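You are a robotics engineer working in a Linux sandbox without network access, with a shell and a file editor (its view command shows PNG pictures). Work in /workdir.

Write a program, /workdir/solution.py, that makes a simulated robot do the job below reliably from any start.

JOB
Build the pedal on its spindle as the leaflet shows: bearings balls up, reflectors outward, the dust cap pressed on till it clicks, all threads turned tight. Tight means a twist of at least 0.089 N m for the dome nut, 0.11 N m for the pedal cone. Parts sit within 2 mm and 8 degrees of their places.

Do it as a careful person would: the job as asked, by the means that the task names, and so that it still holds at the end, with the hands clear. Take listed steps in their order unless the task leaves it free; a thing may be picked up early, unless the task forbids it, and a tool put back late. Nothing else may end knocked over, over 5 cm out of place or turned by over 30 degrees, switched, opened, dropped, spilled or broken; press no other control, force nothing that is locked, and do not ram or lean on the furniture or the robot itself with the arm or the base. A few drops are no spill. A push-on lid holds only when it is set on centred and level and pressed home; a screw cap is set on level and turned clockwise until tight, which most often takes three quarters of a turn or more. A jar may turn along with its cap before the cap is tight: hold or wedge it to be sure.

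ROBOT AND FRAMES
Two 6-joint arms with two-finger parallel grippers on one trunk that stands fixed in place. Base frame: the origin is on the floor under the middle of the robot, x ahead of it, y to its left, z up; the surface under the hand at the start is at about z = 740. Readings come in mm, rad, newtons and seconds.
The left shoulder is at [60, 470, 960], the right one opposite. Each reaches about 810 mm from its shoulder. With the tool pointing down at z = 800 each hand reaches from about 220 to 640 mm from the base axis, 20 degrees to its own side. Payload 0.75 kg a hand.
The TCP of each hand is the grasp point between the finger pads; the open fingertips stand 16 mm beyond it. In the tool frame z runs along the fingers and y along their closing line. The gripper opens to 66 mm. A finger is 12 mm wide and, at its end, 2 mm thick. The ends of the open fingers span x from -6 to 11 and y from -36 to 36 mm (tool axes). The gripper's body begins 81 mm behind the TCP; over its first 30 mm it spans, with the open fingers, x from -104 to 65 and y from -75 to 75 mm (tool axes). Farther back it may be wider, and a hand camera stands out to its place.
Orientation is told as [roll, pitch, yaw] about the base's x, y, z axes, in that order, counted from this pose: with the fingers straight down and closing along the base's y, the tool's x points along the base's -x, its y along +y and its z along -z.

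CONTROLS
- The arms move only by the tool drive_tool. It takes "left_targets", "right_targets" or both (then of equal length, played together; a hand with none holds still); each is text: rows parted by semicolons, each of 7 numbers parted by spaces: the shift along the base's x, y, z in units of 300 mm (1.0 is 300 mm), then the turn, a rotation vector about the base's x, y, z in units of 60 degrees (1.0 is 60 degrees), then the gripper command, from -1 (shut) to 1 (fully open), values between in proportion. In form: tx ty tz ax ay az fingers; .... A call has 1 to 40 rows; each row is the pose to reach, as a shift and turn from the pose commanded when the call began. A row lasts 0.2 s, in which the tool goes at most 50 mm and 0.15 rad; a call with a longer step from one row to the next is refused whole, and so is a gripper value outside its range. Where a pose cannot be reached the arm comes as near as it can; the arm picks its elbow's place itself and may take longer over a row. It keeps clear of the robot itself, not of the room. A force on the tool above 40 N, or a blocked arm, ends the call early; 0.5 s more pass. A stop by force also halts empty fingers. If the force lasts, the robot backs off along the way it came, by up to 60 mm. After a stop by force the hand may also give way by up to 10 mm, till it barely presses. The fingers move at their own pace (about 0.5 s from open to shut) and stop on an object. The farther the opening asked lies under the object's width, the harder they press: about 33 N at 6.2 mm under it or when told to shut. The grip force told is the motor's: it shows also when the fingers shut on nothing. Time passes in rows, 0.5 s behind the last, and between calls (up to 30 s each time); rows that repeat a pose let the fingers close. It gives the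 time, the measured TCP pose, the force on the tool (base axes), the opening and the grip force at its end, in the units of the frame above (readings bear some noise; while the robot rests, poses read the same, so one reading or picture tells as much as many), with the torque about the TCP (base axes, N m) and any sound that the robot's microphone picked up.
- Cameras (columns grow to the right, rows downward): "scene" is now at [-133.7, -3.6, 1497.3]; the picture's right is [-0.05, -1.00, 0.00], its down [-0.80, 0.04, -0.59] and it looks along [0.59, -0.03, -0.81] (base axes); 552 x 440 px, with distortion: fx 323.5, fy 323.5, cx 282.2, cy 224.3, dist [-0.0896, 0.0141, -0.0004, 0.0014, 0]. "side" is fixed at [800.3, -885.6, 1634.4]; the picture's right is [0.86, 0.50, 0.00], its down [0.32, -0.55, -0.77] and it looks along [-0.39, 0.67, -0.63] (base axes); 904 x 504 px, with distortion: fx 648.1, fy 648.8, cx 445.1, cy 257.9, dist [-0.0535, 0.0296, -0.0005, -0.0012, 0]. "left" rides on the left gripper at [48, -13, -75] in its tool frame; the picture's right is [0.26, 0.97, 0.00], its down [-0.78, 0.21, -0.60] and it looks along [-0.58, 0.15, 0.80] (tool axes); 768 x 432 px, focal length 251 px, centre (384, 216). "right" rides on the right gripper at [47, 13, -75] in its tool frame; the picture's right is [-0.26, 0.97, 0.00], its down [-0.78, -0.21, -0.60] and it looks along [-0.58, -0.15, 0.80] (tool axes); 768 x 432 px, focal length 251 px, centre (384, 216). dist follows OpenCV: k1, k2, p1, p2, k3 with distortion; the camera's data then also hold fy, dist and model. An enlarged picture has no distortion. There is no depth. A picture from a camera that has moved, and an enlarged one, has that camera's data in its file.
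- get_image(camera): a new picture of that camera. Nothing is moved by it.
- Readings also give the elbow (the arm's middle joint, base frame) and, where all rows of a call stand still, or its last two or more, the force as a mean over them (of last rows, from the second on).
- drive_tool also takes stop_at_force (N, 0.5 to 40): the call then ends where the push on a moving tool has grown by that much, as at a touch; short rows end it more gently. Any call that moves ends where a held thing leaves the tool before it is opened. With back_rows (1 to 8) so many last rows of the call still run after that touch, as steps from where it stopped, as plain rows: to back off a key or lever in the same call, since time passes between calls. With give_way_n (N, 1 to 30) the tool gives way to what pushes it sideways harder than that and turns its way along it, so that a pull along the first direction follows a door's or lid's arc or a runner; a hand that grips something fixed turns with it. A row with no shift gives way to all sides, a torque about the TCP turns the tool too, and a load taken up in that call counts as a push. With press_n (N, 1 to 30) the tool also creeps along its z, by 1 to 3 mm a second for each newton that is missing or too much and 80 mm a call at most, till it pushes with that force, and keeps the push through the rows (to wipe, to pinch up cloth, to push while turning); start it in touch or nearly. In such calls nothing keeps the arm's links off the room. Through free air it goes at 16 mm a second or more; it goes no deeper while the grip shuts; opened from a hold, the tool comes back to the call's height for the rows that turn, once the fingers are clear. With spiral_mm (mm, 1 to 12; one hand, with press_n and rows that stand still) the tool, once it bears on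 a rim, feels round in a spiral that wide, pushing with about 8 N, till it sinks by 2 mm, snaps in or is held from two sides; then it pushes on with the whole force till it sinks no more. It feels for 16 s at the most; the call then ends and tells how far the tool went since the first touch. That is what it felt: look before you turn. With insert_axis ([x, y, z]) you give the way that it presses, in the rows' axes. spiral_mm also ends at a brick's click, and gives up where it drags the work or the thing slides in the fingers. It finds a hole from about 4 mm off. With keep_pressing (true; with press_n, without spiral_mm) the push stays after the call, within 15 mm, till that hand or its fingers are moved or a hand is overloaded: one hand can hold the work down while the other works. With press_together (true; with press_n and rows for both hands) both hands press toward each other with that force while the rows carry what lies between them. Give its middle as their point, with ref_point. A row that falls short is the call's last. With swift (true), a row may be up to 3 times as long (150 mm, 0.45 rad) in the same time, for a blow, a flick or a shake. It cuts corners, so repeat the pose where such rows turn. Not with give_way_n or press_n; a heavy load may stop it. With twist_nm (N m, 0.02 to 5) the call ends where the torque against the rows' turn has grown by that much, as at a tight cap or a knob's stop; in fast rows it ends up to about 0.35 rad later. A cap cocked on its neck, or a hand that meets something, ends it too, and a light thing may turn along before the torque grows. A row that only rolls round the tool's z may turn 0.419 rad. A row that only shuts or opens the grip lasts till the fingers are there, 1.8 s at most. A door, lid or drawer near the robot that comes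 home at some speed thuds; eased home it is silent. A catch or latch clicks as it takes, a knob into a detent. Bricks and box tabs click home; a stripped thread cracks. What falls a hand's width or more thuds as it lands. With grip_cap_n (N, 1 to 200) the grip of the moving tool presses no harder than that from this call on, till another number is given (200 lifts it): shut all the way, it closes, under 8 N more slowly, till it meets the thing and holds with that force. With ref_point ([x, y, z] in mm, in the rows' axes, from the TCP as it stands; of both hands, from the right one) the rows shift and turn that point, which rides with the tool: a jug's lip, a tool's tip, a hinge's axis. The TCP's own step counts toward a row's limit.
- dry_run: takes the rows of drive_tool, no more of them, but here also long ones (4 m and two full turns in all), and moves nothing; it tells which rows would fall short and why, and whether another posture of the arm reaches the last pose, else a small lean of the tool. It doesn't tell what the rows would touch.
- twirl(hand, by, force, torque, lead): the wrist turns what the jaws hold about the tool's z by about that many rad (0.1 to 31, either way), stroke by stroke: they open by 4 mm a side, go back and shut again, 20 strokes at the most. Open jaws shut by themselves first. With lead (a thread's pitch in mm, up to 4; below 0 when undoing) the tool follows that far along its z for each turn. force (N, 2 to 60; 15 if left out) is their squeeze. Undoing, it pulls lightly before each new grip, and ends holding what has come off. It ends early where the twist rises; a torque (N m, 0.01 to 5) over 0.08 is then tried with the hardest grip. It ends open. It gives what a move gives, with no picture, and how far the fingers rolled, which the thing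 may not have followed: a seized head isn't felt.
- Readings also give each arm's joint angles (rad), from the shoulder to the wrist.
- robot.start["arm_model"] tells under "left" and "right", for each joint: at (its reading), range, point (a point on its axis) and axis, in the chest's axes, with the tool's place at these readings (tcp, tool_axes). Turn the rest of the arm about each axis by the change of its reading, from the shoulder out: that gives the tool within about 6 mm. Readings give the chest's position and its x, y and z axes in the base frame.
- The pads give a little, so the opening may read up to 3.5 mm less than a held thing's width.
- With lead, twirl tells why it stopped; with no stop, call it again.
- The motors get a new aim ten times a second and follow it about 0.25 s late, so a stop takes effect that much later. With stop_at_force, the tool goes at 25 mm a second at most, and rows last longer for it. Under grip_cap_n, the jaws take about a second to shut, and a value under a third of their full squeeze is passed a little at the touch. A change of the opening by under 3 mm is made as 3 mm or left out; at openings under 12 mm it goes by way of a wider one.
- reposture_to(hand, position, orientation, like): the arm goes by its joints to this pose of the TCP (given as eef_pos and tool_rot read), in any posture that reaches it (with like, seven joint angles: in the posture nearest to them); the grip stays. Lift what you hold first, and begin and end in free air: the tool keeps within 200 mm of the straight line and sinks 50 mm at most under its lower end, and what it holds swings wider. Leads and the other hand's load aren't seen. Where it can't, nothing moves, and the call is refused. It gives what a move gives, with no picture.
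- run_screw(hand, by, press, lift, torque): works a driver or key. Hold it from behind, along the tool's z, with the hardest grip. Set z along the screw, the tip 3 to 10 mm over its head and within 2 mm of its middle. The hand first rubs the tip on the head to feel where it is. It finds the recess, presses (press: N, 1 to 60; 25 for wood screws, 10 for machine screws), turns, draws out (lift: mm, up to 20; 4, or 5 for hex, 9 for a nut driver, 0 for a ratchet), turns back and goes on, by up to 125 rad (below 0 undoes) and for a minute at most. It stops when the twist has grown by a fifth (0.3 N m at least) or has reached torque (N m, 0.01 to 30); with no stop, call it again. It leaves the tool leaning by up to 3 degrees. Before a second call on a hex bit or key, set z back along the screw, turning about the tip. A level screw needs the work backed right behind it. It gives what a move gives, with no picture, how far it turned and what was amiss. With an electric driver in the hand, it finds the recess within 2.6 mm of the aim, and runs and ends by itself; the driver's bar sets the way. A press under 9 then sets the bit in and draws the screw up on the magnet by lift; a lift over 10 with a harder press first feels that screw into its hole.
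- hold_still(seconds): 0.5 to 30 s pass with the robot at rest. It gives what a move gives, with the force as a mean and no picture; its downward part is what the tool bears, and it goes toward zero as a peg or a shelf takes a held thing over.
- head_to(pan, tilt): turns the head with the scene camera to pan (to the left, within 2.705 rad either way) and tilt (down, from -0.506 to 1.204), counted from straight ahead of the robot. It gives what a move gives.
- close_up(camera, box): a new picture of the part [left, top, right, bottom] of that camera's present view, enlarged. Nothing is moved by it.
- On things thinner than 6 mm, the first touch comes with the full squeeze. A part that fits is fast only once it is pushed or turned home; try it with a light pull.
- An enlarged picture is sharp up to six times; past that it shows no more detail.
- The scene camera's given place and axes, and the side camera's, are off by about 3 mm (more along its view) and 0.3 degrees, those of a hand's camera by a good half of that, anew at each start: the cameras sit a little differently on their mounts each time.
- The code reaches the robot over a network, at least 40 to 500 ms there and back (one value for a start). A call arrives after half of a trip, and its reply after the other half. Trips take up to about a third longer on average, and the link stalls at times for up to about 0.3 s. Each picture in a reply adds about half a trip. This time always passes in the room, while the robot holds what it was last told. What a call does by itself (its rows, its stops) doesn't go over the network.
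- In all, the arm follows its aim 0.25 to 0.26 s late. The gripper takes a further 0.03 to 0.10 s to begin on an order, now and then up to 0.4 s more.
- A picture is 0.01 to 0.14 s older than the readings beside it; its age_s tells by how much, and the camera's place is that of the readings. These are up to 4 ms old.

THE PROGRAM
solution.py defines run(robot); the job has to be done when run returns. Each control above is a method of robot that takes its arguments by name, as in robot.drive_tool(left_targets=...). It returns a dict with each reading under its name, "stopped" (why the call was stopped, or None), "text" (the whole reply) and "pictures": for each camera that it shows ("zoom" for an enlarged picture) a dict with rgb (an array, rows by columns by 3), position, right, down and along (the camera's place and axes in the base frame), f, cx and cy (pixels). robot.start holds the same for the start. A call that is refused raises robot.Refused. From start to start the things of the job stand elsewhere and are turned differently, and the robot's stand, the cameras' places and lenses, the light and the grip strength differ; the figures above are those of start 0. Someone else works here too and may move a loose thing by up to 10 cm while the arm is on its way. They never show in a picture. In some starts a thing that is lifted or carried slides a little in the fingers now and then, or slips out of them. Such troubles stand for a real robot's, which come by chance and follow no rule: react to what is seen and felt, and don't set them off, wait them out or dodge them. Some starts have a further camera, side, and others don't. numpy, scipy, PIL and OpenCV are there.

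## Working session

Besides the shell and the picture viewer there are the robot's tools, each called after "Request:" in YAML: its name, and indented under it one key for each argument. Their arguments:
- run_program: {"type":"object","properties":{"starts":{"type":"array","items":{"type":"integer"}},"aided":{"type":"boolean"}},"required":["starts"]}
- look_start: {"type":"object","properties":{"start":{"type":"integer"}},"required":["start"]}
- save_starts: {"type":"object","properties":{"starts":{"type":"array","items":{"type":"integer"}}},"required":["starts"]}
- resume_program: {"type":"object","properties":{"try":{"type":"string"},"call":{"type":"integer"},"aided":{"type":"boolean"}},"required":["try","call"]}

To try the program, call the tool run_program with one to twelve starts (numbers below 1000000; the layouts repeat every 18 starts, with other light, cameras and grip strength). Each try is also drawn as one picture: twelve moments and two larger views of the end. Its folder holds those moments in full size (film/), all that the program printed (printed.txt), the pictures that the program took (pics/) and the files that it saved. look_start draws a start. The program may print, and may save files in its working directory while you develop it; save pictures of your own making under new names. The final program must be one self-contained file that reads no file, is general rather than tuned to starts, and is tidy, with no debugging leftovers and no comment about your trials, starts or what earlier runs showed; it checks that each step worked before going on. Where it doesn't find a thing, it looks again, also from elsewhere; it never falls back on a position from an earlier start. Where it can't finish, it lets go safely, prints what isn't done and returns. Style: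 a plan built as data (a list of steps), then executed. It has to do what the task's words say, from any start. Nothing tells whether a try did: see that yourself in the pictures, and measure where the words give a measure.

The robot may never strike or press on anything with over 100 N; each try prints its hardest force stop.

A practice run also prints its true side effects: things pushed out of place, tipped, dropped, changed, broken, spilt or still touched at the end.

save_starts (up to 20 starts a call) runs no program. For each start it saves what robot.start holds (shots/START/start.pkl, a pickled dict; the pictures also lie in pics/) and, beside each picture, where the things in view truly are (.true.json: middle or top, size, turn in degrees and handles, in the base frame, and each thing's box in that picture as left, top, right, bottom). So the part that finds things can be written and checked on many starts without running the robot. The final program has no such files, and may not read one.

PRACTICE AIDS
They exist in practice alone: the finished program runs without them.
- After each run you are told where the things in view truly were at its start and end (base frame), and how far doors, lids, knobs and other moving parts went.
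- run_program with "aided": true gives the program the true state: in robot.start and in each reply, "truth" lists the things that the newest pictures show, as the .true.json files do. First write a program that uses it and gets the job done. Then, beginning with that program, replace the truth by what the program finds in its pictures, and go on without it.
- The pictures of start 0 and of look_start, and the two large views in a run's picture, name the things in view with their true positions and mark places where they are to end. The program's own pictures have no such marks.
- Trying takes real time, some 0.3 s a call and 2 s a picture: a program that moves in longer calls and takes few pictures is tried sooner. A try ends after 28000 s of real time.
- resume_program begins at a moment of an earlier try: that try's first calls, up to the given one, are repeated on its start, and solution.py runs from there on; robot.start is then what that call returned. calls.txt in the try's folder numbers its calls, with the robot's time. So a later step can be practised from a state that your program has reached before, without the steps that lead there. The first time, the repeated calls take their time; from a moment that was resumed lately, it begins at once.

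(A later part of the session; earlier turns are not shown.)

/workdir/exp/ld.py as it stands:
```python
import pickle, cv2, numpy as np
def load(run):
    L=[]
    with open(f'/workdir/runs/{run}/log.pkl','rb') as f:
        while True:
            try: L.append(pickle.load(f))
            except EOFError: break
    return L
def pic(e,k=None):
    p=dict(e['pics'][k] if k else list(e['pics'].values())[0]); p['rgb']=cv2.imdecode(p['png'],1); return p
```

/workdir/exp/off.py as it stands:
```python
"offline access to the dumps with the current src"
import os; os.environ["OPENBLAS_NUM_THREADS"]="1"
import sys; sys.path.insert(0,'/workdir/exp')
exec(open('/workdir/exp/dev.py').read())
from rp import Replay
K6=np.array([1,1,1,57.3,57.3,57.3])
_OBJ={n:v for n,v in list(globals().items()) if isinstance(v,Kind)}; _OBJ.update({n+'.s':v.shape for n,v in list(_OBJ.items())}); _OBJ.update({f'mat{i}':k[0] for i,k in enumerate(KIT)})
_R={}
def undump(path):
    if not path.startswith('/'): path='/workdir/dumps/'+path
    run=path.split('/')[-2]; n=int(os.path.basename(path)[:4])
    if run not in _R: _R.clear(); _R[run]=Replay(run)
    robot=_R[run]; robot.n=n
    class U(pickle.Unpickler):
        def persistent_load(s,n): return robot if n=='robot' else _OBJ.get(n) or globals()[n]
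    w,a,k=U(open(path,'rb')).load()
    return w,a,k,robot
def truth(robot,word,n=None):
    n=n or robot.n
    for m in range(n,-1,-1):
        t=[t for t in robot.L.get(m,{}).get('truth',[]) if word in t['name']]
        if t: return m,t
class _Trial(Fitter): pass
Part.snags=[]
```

View /workdir/v/m.png

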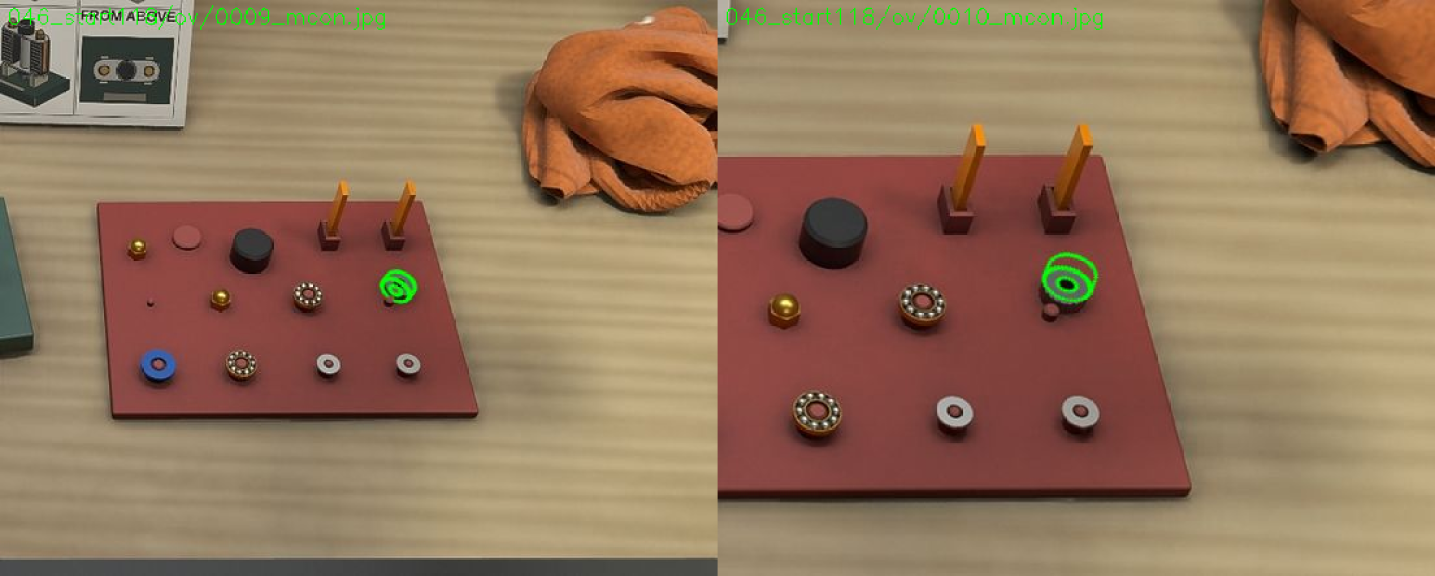

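```bash
cd /workdir && cat exp/sv.py exp/rp.py; grep -n -A8 "def cone_shape" src/25_models.py
```

```text
"sv.py RUN..: the survey's matches on the logged pictures, against the truth"
exec(open('/workdir/exp/off.py').read())
def seek(b,part,sight):
    body=b.match(part,sight); part.found=body.support>0.25
    if part.found: part.adopt(body)
    else: part.support=body.support
Bench.seek=seek
for run in sys.argv[1:]:
    robot=Replay(run); b=Bench(robot); t0=time.process_time()
    Z=[n for n in range(45) if robot.L[n]['call']=='close_up' and robot.L[n]['kw']['camera']=='scene']
    robot.close_up=lambda camera,box: robot.reply(min(Z,key=lambda n:norm(np.subtract(robot.L[n]['kw']['box'],box))))
    b.survey(); T=sum([robot.L[n].get('truth',[]) for n in range(8)],[]); out=[]
    for p in b.parts:
        d=min([norm(t['centre'][:2]-p.middle[:2]) for t in T if p.name.split()[-1] in t['name']],default=0)
        out.append(f'{p.support*100:.0f}'+('X' if d>16 else ''))
    print(run,*out,f'cpu {time.process_time()-t0:.0f}',flush=True)
"robot that replays a logged run"
import sys,os,glob,pickle,cv2
sys.path.insert(0,'/workdir/exp')
from ld import load
class Replay:
    class Refused(Exception): pass
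    def __init__(s,run): s.run=run; s.L={e['n']:e for e in load(run)}; s.n=min(s.L); s.index(); s.start=s.reply(s.n)
    def index(s):
        s.files={}; F=sorted(glob.glob(f'/workdir/runs/{s.run}/pics/*.png'),key=lambda f:int(os.path.basename(f).split('_')[0]))
        for c in('zoom','left','right','scene','side'): s.files.update(zip([(n,c) for n,e in s.L.items() if c in e['pics']],[f for f in F if f.endswith(c+'.png')]))
    def reply(s,n):
        e=dict(s.L[n]); e['pictures']={}
        for c,p in e.pop('pics').items():
            f=s.files.get((n,c),'')
            e['pictures'][c]={**{k:v for k,v in p.items() if k!='png'},'rgb':cv2.imread(f)[...,::-1].copy() if os.path.exists(f) else cv2.imdecode(p['png'],1)}
        return e
    def __getattr__(s,name):
        if name.startswith('__'): raise AttributeError(name)
        def call(**kw):
            s.n+=1
            if s.L[s.n]['call']!=name: raise KeyError(f'diverged at {s.n}: {name} for {s.L[s.n]["call"]}')
            return s.reply(s.n)
        return call
94:def cone_shape(radius=10.7, face=10.25, hole=4.28, height=9.2, bevel=0.67):
95-    shape = Shape(1.8).lathe(0, 0, [(face, 0), (radius, bevel), (radius, height - bevel), (face, height)], (0.6, 1, 1, 0.6))
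96-    shape.circle(0, 0, height, hole, weight=2).circle(0, 0, 0, hole, (-90, -90), 2)
97-    return shape.ring_patch(0, 0, height, 7.2, STEEL).ring_patch(0, 0, 0, 7.2, STEEL, -90).ring_patch(0, 0, height / 2, radius, STEEL, 0, 24)
98-
99-
100-def cap_shape(radius=14.74, face=12.76, side=17.0, height=19.0):
101-    shape = Shape(2.0).lathe(0, 0, [(radius, 0), (radius, side), (face, height)], (0.7, 1, 0.7))
102-    return shape.ring_patch(0, 0, height, 9, BLACK).ring_patch(0, 0, side / 2, radius, BLACK, 0)
```

```bash
cd /workdir && ls && wc -l src/*.py && ls runs | tail -30
```

```text
_e.py
build.sh
cache
dumps
ed.py
exp
pics
runs
shots
solution.py
src
src_v1
start0
tools_mont.py
up.py
v
   128 src/10_geometry.py
   233 src/20_shape.py
   300 src/25_models.py
   269 src/30_fit.py
   362 src/40_arm.py
   167 src/45_finding.py
   180 src/50_bench.py
   315 src/60_planning.py
   644 src/70_skills.py
    61 src/80_plan.py
  2659 total
043_start93
043_start94
043_start95
043_start97
043_start99
044_start108
044_start109
044_start110
044_start111
044_start112
044_start113
044_start115
044_start117
044_start119
044_start121
044_start123
044_start124
045_start0
046_start114
046_start116
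046_start118
046_start120
046_start122
046_start125
046_start127
046_start129
046_start131
046_start133
046_start137
046_start141
```

```bash
cd /workdir && cat src/45_finding.py src/50_bench.py
```

```text
# ---------------------------------------------------------------- finding things

class Ground:
    """The table with the mats on it."""

    bodies = ()     # what else it is made of

    def __init__(self, mats=()):
        self.mats = list(mats)

    def spots(self, pitch):
        """A grid over it, as far as the arms reach."""
        return np.mgrid[190:700:pitch, -620:620:pitch, TABLE:TABLE + 1].reshape(3, -1).T

    def beyond(self, points):
        """The level way from the nearest mat to each point."""
        ways = np.full(np.shape(points), 1e4)
        for mat in self.mats:
            local = carry(inverse(mat.pose), points)
            way = (local - np.clip(local, -MAT / 2, MAT / 2)) * (1, 1, 0) @ mat.pose[:3, :3].T
            ways = np.where((norm(way, axis=-1) < norm(ways, axis=-1))[..., None], way, ways)
        return ways

    def height(self, points):
        return TABLE + MAT[2] * (norm(self.beyond(points), axis=-1) == 0)

    def rested(self, shape, axes, spots):
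        """Poses of the shape as it lies, turned so, at each spot; over the edge of a mat it leans."""
        corners = shape.corners @ axes.T
        foot = corners[corners[:, 2] < corners[:, 2].min() + 1]
        middle = np.r_[(corners.min(0) + corners.max(0))[:2] / 2, corners[:, 2].min()]
        ways = self.beyond(spots)
        distances, spans = norm(ways, axis=1), (unit(ways) @ (foot - middle).T).max(1)
        slopes = ((distances > 0) & (distances < spans)) * np.minimum(0.75, MAT[2] / np.maximum(distances + spans, 1))
        turns = Rotation.from_rotvec(np.cross(UP, unit(ways)) * np.arcsin(slopes)[:, None]).as_matrix()
        frames = np.tile(np.eye(4), (len(spots), 1, 1))
        frames[:, :3, :3] = turns @ axes
        frames[:, :3, 3] = np.c_[spots[:, :2], self.height(spots) + spans * slopes] - turns @ middle
        return frames


class Ledges(Ground):
    """The level faces of the jig and the pedal, on which a part may land."""

    def __init__(self, bodies):
        super().__init__()
        self.bodies = bodies

    def spots(self, pitch):
        grid = carry(self.bodies[0].pose, np.mgrid[-65:66:pitch, -48:49:pitch, 0:1].reshape(3, -1).T)
        grid = np.vstack([grid + level * UP for level in LEDGES])
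        under, over = (np.min([body.gap(grid + rise * UP) for body in self.bodies], axis=0) for rise in (-0.5, 2))
        return grid[(under < 0) & (over > 1.5)]

    def height(self, points):
        return points[:, 2]


class Finder:
    """Looks for shapes all over one picture, outside what is known already."""

    def __init__(self, sight, ground, known, fallen=False):
        self.sight, self.picture, self.ground, self.known, self.fallen = sight, sight.pictures[-1], ground, list(known), fallen
        self.open = np.ones((1, *self.picture.colours.shape[1:]), np.float32)
        for body in self.known:
            if body not in (*ground.mats, *ground.bodies):
                pixels = np.clip(sight.pixels(self.picture, body.corners), -5000, 5000)
                cv2.fillConvexPoly(self.open[0], cv2.convexHull(np.int32(pixels + 1.5)), 0.2)
        edges = [sight.samples(body, self.picture, self.known)[1:3] for body in (*ground.mats, *ground.bodies) if fallen]
        self.edges = KDTree(np.vstack([(1e4, 1e4)] + [pixels + normals[:, ::-1] * (k, -k) for pixels, normals in edges for k in range(-6, 7, 3)]))

    def spots(self, pitch):
        grid = self.ground.spots(pitch)
        return grid[self.picture.shows(self.sight.pixels(self.picture, grid))]

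    def rate(self, shape, frames, pitch):
        """Rough scores for poses that are all turned about alike."""
        sight, picture = self.sight, self.picture
        body = Body(shape, pose(frames[:, :3, 3].mean(0), frames[0, :3, :3]))
        views = (inverse(sight.pose) @ frames @ inverse(body.pose))[:, :3].astype(np.float32)

        def pixels_of(points, chosen):
            return picture.project(np.float32(np.c_[points, np.ones(len(points))]) @ views[chosen].transpose(0, 2, 1))

        points, materials = sight.faces(body)
        pixels = pixels_of(points, slice(None))
        openness = picture.lookup(self.open, 0, pixels)
        scores = (picture.lookup(picture.colours, materials, pixels) * openness).sum(1) / (len(points) + 0.5)
        best = np.argsort(-scores)[:1 + len(frames) // 6]
        points, _, normals, weights, _ = sight.samples(body, picture)
        some = slice(None, None, 1 + len(points) // 120)
        shrink = int(np.clip(0.6 * pitch * picture.f / norm(body.place - sight.pose[:3, 3]), 2, 8))
        edges = picture.edginess(pixels_of(points[some], best), normals[some], shrink) @ weights[some] / (weights[some].sum() + 1)
        scores[best] = scores[best] + 4 * np.maximum(edges, 0) * (0.3 + scores[best])
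        return scores

    def starts(self, shape, rest, period, pitch, keep):
        """The best few distinct poses of the shape in one way of lying."""
        spots, rough, chosen = self.spots(pitch), [], []
        count = int(period * norm(np.ptp(shape.corners @ rest.T, axis=0)[:2]) / 3 / pitch) + 1
        for yaw in np.arange(count if len(spots) else 0) * period / count:
            frames = self.ground.rested(shape, rz(yaw) @ rest, spots)
            scores = self.rate(shape, frames, pitch)
            rough += [(scores[k], frames[k].copy()) for k in np.argsort(-scores)[:60]]
        marks = shape.corners[::1 + len(shape.corners) // 12]
        for _, frame in sorted(rough, key=lambda entry: -entry[0]):
            if len(chosen) < keep and all(norm(carry(frame, marks) - carry(other, marks), axis=1).mean() > 1.7 * pitch for other in chosen):
                chosen.append(frame)
        return chosen

    def find(self, shape, period, sides=(), perches=()):
        """The shape at its likeliest pose: on one of the perches, else upright, on one of its sides or, if it has fallen, leaning."""
        for body in (self.refine(shape, frame, 1.0) for frame in perches):
            if body.support > 0.36 and self.sight.likeness(body, self.known, self.open) > 0.3:
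                return replace(body, support=body.support + 0.2)
        pitch = 2.0 + norm(shape.corners[:, :2], axis=1).max() / 16
        groups = [self.starts(shape, np.eye(3), period, pitch, 9)] + [self.starts(shape, side, WHOLE, pitch, 4) for side in sides]
        bodies = [self.refine(shape, frame, pitch) for frame in sum(groups, [])]
        level = [(frame, (0, 0)) for frame in sum(groups, [])]
        leant = [(frame, tilt) for group in groups[:2] for frame in group[:3] for tilt in polygon(0, 0, 0.7, 6) if self.fallen]
        for starts, enough in ((level, 0.7), (leant, 0.55)):
            if self.ground.mats and max([body.support for body in bodies], default=0) < enough:
                bodies += [self.refine(shape, self.propped(Body(shape, frame), tilt), pitch, askew=True) for frame, tilt in starts]
        bodies.sort(key=lambda body: -body.support)
        return next((body for body in bodies if not self.clashes(body)), Body(shape, pose()))

    def propped(self, body, tilt):
        """The body's pose when it is tilted by this level turn and lifted clear, at the same place in the picture."""
        other = body.moved(pose(body.middle, turn([*tilt, 0])) @ pose(-body.middle) @ body.pose)
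        ray, sunk = self.sight.pose[:3, 3] - body.middle, body.corners[:, 2].min() - other.corners[:, 2].min()
        frames = [shifted(other.pose, ray / ray[2] * (sunk + rise)) for rise in (0, 3, 6, 9, 12)]
        return next((frame for frame in frames if not self.clashes(body.moved(frame))), frames[0])

    def refine(self, shape, frame, pitch, askew=False):
        swing = pitch / norm(np.ptp(carry(frame, shape.corners), axis=0)[:2]) * 2 / DEG
        body = Body(shape, frame, doubt(pitch, 3, 12, swing) if askew else doubt(pitch, 0.2, 0.2, swing))
        settle_on(self.sight, [body], body, self.known, keep=2)
        body.spread = fit([self.sight], [body], self.known, (3,), {body: frame})[body]
        body.support *= self.credit(body) * (0.9 if askew else 1)
        return body

    def credit(self, body):
        """Near 1 if the body is in view, has its colours and edges of its own, and stands out against the ground."""
        picture, pixels = self.picture, self.sight.pixels(self.picture, body.cloud)
        in_view = np.mean(picture.shows(pixels) & ~self.sight.hidden(body.cloud, self.known))
        ways = np.array(polygon(0, 0, 1, 24))
        rim = pixels[np.argmax(ways @ pixels.T, 1)] + 4 * ways
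        rim = np.vstack([rim, (rim + np.roll(rim, 1, 0)) / 2])
        bare = picture.lookup(picture.colours, WOOD, rim) + picture.lookup(picture.colours, RED, rim)
        apart = 1 if self.ground.bodies else np.maximum(bare, 0.7 - picture.lookup(self.open, 0, rim)).mean()
        own = self.edges.query(self.sight.samples(body, picture)[1])[0] > 2.5
        return np.prod(np.minimum(1, (0.3 + in_view, 0.35 + apart, 0.2 + own.sum() / (len(own) + 1)))) * (0.3 + 0.7 * self.sight.likeness(body, self.known, self.open))

    def clashes(self, body):
        core = np.vstack([body.cloud, (body.cloud + body.middle) / 2])
        return any(np.mean(other.gap(core) < -0.3) > 0.12 for other in self.known)

    def foreign(self):
        """Spots that show neither bare table nor a known thing, and all that lie beyond the table's near edge."""
        colours, spots = self.picture.colours, self.spots(6)
        plain = cv2.medianBlur(np.uint8(colours[WOOD] + colours[RED] + (self.open[0] < 1) > 0.3), 5)
        odd = self.picture.lookup(plain[None], 0, self.sight.pixels(self.picture, spots)) == 0
        standing = np.vstack([body.corners for body in self.known])
        halves = (spots @ way < (standing @ way).min() - margin for way in map(heading, np.arange(-25, 26) * DEG) for margin in range(0, 220, 4))
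        return spots[odd | max(halves, key=lambda half: np.sum(odd[half & (spots[:, 0] > 220)] - 0.3))]


# ---------------------------------------------------------------- what is on the table

WORK_AREA = np.vstack([(470, 0, TABLE) + box(500, 1000, 0), (850, 0, TABLE + 270)])
FOUND = 0.42


class Bench:
    """What is known of the things on the table, and the looking that keeps it true."""

    def __init__(self, robot):
        self.robot = robot
        self.arms = [Arm(robot, name) for name in ("left", "right")]
        self.lens = Picture(robot.start["pictures"]["scene"])
        self.ground, self.furniture, self.parts = Ground(), [Body(platform_shape(), pose())], []
        self.head = self.jig = self.foreign = None

    @property
    def fitted(self):
        return [part for part in self.parts if part.seat is not None]

    def bodies(self, *without):
        """Everything that stands on the table."""
        left_out = [*without, *(arm.part for arm in self.arms), *(part for part in self.parts if not part.found)]
        return [body for body in (self.jig, *self.ground.mats, *self.furniture, *self.parts) if body and body not in left_out]

    def glance(self, points):
        """The head camera's enlarged view of these points."""
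        return Sight([enlarged(self.robot, "scene", self.lens, carry(inverse(self.head), points))], self.head)

    def survey(self):
        self.furniture, self.parts = self.furniture[:1], []
        for arm in self.arms:
            arm.go_home()
        for pan, tilt in ((0.0, 0.92), (0.2, 0.82), (-0.2, 1.0)):
            self.robot.head_to(pan=pan, tilt=tilt)
            self.head = Picture(self.robot.get_image(camera="scene")["pictures"]["scene"]).told
            if self.find_landmarks():
                break
        else:
            raise Trouble("the jig and the two mats were not all found")
        for mat in self.ground.mats:
            sight = self.glance(carry(mat.pose, box(MAT[0] + 150, MAT[1] + 200, 90)))
            for kind, posts in dict(KIT)[mat.shape]:
                part = Part(kind.shape, mat.pose, name=kind.name, kind=kind, perches=[mat.pose @ pose(post) for post in posts])
                self.seek(part, sight)
                self.parts.append(part)
        self.foreign = KDTree(Finder(self.glance(WORK_AREA), self.ground, self.bodies(*self.furniture)).foreign())

    def find_landmarks(self):
        """Finds the jig, the mats and the leaflet, and by them corrects the head camera's pose."""
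        whole, found, plain_mat = self.glance(WORK_AREA), [], mat_shape([], [])
        for shape, period in ((JIG.shape, HALF), (plain_mat, HALF), (plain_mat, HALF), (leaflet_shape(), WHOLE)):
            found.append(Finder(whole, Ground(), self.furniture + found).find(shape, period))
        if min(body.support for body in found) < 0.15:
            return False
        for k, shapes in enumerate(([JIG.shape], dict(KIT), dict(KIT))):
            finder = Finder(self.glance(found[k].surroundings(25)), Ground(), self.furniture)
            options = [finder.refine(shape, found[k].pose @ upright(0, 0, 0, yaw), 3) for shape in shapes for yaw in (0, HALF)]
            found[k] = max(options, key=lambda body: body.support)
            whole.pictures.append(finder.picture)
        found, whole.spread = [body.moved(spread=doubt(5, 0, 0, 2)) for body in found], doubt(3, 4, 0.3, 0.3)
        fit([whole], found, self.furniture, (6, 4, 3, 3))
        jig, *mats, leaflet = (body.moved() for body in found)
        if min(body.support for body in (jig, *mats)) < 0.5 or mats[0].shape is mats[1].shape:
            return False
        self.head, self.ground, self.jig = whole.pose, Ground(mats), Part(jig.shape, jig.pose, name=JIG.name, kind=JIG)
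        self.furniture.append(leaflet)
        return True

    def match(self, part, sight):
        """The best match for the part in a picture."""
        kind, known = part.kind, self.bodies(part)
        best = Finder(sight, self.ground, known).find(kind.shape, kind.period, (), part.perches)
        if best.support < 0.55 and (kind.sides or part.handled):
            best = Finder(sight, self.ground, known, part.handled).find(kind.shape, kind.period, kind.sides)
        if best.support < 0.55 and part.handled:
            other = Finder(sight, Ledges([self.jig, *self.fitted]), known, True).find(kind.shape, kind.period, kind.sides)
            best = max(best, replace(other, support=0.9 * other.support), key=lambda body: body.support)
        return best

    def seek(self, part, sight):
        """Looks for a part with the head camera: in this picture, else all over the table. Tells whether it is found."""
        areas = sorted(itertools.product((310, 560), (-400, -135, 135, 400), (TABLE,)), key=lambda middle: norm(middle - part.place))
        best = None
        for sight in itertools.chain([sight], (self.glance(middle + box(330, 350, 40)) for middle in areas)):
            body = self.match(part, sight)
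            if 0.25 < body.support < 0.55:
                body = self.match(part, self.glance(body.surroundings(20)))
            best = body if best is None or body.support > best.support else best
            if best.support > FOUND:
                break
        if best.support > 0.33:
            part.adopt(best)
        part.found = best.support > 0.33
        return part.found

    def landmark_at(self, frame, landmark, riders):
        """The landmark as the head camera finds it near this pose, partly hidden by what it carries."""
        screens = self.furniture + [part.moved(frame @ inverse(landmark.pose) @ part.pose) for part in riders]
        return Finder(self.glance(landmark.moved(frame).surroundings(25)), Ground(), screens).refine(landmark.shape, frame, 3)

    def track_landmarks(self):
        """Finds the jig and the mats anew with the head camera; what they carry goes with them."""
        for landmark in (self.jig, *self.ground.mats):
            riders = self.fitted if landmark is self.jig else [
                part for part in self.bodies(self.jig, *self.ground.mats, *self.furniture) if landmark.gap(part.place[None])[0] < 12]
            best = self.landmark_at(landmark.pose, landmark, riders)
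            if best.support < 0.5:
                rough = Finder(self.glance(landmark.surroundings(130)), Ground(), self.furniture).find(landmark.shape, HALF)
                least = HALF * round((yaw_of(landmark.pose) - yaw_of(rough.pose)) / HALF)
                for yaw, lead in ((least, 0), (least + HALF, 0.06)):
                    other = self.landmark_at(rough.pose @ upright(0, 0, 0, yaw), landmark, riders)
                    best = other if other.support > best.support + lead else best
            if best.support < 0.25:
                raise Trouble("the jig or a mat was not found")
            change = upright(*best.place[:2], landmark.place[2], yaw_of(best.pose)) @ inverse(landmark.pose)
            if norm(carry(change, landmark.corners) - landmark.corners, axis=1).max() > 2.5:
                for body in (landmark, *riders):
                    body.pose = change @ body.pose
                for part in riders:
                    part.perches = [change @ perch for perch in part.perches]

    def guide(self, step):
        """What the step's part goes on."""
        return min((part for part in self.fitted if part.kind is step.guide), key=lambda part: abs(part.seat[0, 3] - step.x), default=self.jig)

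    def landmark_near(self, point):
        return min([self.jig, *self.ground.mats], key=lambda body: body.gap(point[None])[0])

    def look(self, arm, anchor, close=None, needed=0.3):
        """Takes a picture and a close one of these points, and finds by the anchor where the hand is."""
        if arm.mount is arm.told_mount and not arm.load:
            arm.align_camera()
        sight, bodies = arm.sight([arm.picture()]), self.bodies()
        expected = sight.pose
        sight.spread = 2 * sight.spread
        if settle_on(sight, [anchor], sight, bodies) < 0.45:
            sight.pose = expected
        if close is not None:
            sight.pictures.append(arm.picture(carry(expected @ inverse(sight.pose), close)))
        aids = [body.moved(spread=doubt(1.5, 0.2, 0, 0.4)) for body in [self.jig, *self.ground.mats] if body is not anchor]
        aids += [part.moved(spread=doubt(0.3, 0.15, 0.2, 1)) for part in self.fitted if anchor is self.jig]
        covariance = fit([sight], [anchor, *aids], bodies, (6, 3, 3), {sight: expected})[sight]
        if anchor.support < needed:
            raise Trouble(f"the {anchor.name or 'mat'} is not where it was")
        if anchor.support > 0.45:
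            hand = sight.pose @ inverse(arm.mount)
            arm.linkage.learn(arm.told, hand, doubt_at(covariance, hand[:3, 3] - sight.pose[:3, 3]))
        sight.pose, sight.spread = arm.hand @ arm.mount, None
        return sight

    def refit(self, sight, part, spread, turns=1):
        """The part as it best fits the close picture; several turns of it may be tried."""
        sight, middle = replace(sight, pictures=sight.pictures[-1:]), pose(part.shape.bounds[0])
        if not part.kind.period:
            unturned = np.eye(6) - 0.99 * block_diag(np.zeros((3, 3)), np.outer(part.pose[:3, 2], part.pose[:3, 2]))
            turns, spread = 1, unturned @ spread @ unturned
        starts = [part.pose @ middle @ upright(0, 0, 0, k * part.kind.period / turns) @ inverse(middle) for k in range(turns)]
        best = max((part.moved(start, spread) for start in starts), key=lambda body: settle_on(sight, [body], body, self.bodies(part)))
        best.spread = fit([sight], [best], self.bodies(part), (3,), {best: part.pose} if turns == 1 else None)[best]
        return best

    def study(self, arm, part, afresh):
        """Looks at a part on the table from the hand, and corrects its pose."""
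        if part is self.jig:
            self.look(arm, part)
            return
        sight = self.look(arm, self.landmark_near(part.place), part.surroundings(14 if afresh else 7), 0)
        best = self.refit(sight, part, part.spread + doubt(2.5, 0.7, 0.4, 3), 4 if afresh and part.kind.radius < 30 else 1)
        if best.support < 0.55 and afresh:
            best = max(best, self.match(part, sight), key=lambda body: body.support * (norm(body.place - part.place) < 120))
        if best.support < FOUND:
            raise Trouble(f"the {part.name} is not where it was")
        part.adopt(best)
        if afresh and part.kind.mouth and unit(carry(inverse(part.pose), sight.pose[:3, 3]) - part.kind.mouth[0][0])[2] > 0.5:
            inside, beside = (sight.brightness(carry(part.pose, points), self.bodies()) for points in part.kind.mouth)
            if min(len(inside), len(beside)) > 5:
                part.note_ends(np.mean(abs(inside - np.median(beside))) < 0.12)
```

```bash
cd /workdir && cat exp/sv.py && cat exp/off.py && ls runs/046_start118 | head -40 && ls runs/046_start118/pics | head -20
```

```text
"sv.py RUN..: the survey's matches on the logged pictures, against the truth"
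exec(open('/workdir/exp/off.py').read())
def seek(b,part,sight):
    body=b.match(part,sight); part.found=body.support>0.25
    if part.found: part.adopt(body)
    else: part.support=body.support
Bench.seek=seek
for run in sys.argv[1:]:
    robot=Replay(run); b=Bench(robot); t0=time.process_time()
    Z=[n for n in range(45) if robot.L[n]['call']=='close_up' and robot.L[n]['kw']['camera']=='scene']
    robot.close_up=lambda camera,box: robot.reply(min(Z,key=lambda n:norm(np.subtract(robot.L[n]['kw']['box'],box))))
    b.survey(); T=sum([robot.L[n].get('truth',[]) for n in range(8)],[]); out=[]
    for p in b.parts:
        d=min([norm(t['centre'][:2]-p.middle[:2]) for t in T if p.name.split()[-1] in t['name']],default=0)
        out.append(f'{p.support*100:.0f}'+('X' if d>16 else ''))
    print(run,*out,f'cpu {time.process_time()-t0:.0f}',flush=True)
"offline access to the dumps with the current src"
import os; os.environ["OPENBLAS_NUM_THREADS"]="1"
import sys; sys.path.insert(0,'/workdir/exp')
exec(open('/workdir/exp/dev.py').read())
from rp import Replay
K6=np.array([1,1,1,57.3,57.3,57.3])
_OBJ={n:v for n,v in list(globals().items()) if isinstance(v,Kind)}; _OBJ.update({n+'.s':v.shape for n,v in list(_OBJ.items())}); _OBJ.update({f'mat{i}':k[0] for i,k in enumerate(KIT)})
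_R={}
def undump(path):
    if not path.startswith('/'): path='/workdir/dumps/'+path
    run=path.split('/')[-2]; n=int(os.path.basename(path)[:4])
    if run not in _R: _R.clear(); _R[run]=Replay(run)
    robot=_R[run]; robot.n=n
    class U(pickle.Unpickler):
        def persistent_load(s,n): return robot if n=='robot' else _OBJ.get(n) or globals()[n]
    w,a,k=U(open(path,'rb')).load()
    return w,a,k,robot
def truth(robot,word,n=None):
    n=n or robot.n
    for m in range(n,-1,-1):
        t=[t for t in robot.L.get(m,{}).get('truth',[]) if word in t['name']]
        if t: return m,t
class _Trial(Fitter): pass
Part.snags=[]
calls.txt
film
film.png
log.pkl
ov
pics
printed.txt
say.txt
snap_0.pkl
snap_1037.pkl
snap_1123.pkl
snap_1298.pkl
snap_212.pkl
snap_23.pkl
snap_282.pkl
snap_381.pkl
snap_483.pkl
snap_546.pkl
snap_65.pkl
snap_712.pkl
snap_767.pkl
snap_804.pkl
snap_858.pkl
snap_904.pkl
snap_969.pkl
solution.py
000_left.json
000_left.png
000_right.json
000_right.png
000_scene.json
000_scene.png
000_side.json
000_side.png
005_scene.json
005_scene.png
006_zoom.json
006_zoom.png
007_zoom.json
007_zoom.png
008_zoom.json
008_zoom.png
010_zoom.json
010_zoom.png
011_zoom.json
011_zoom.png
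```

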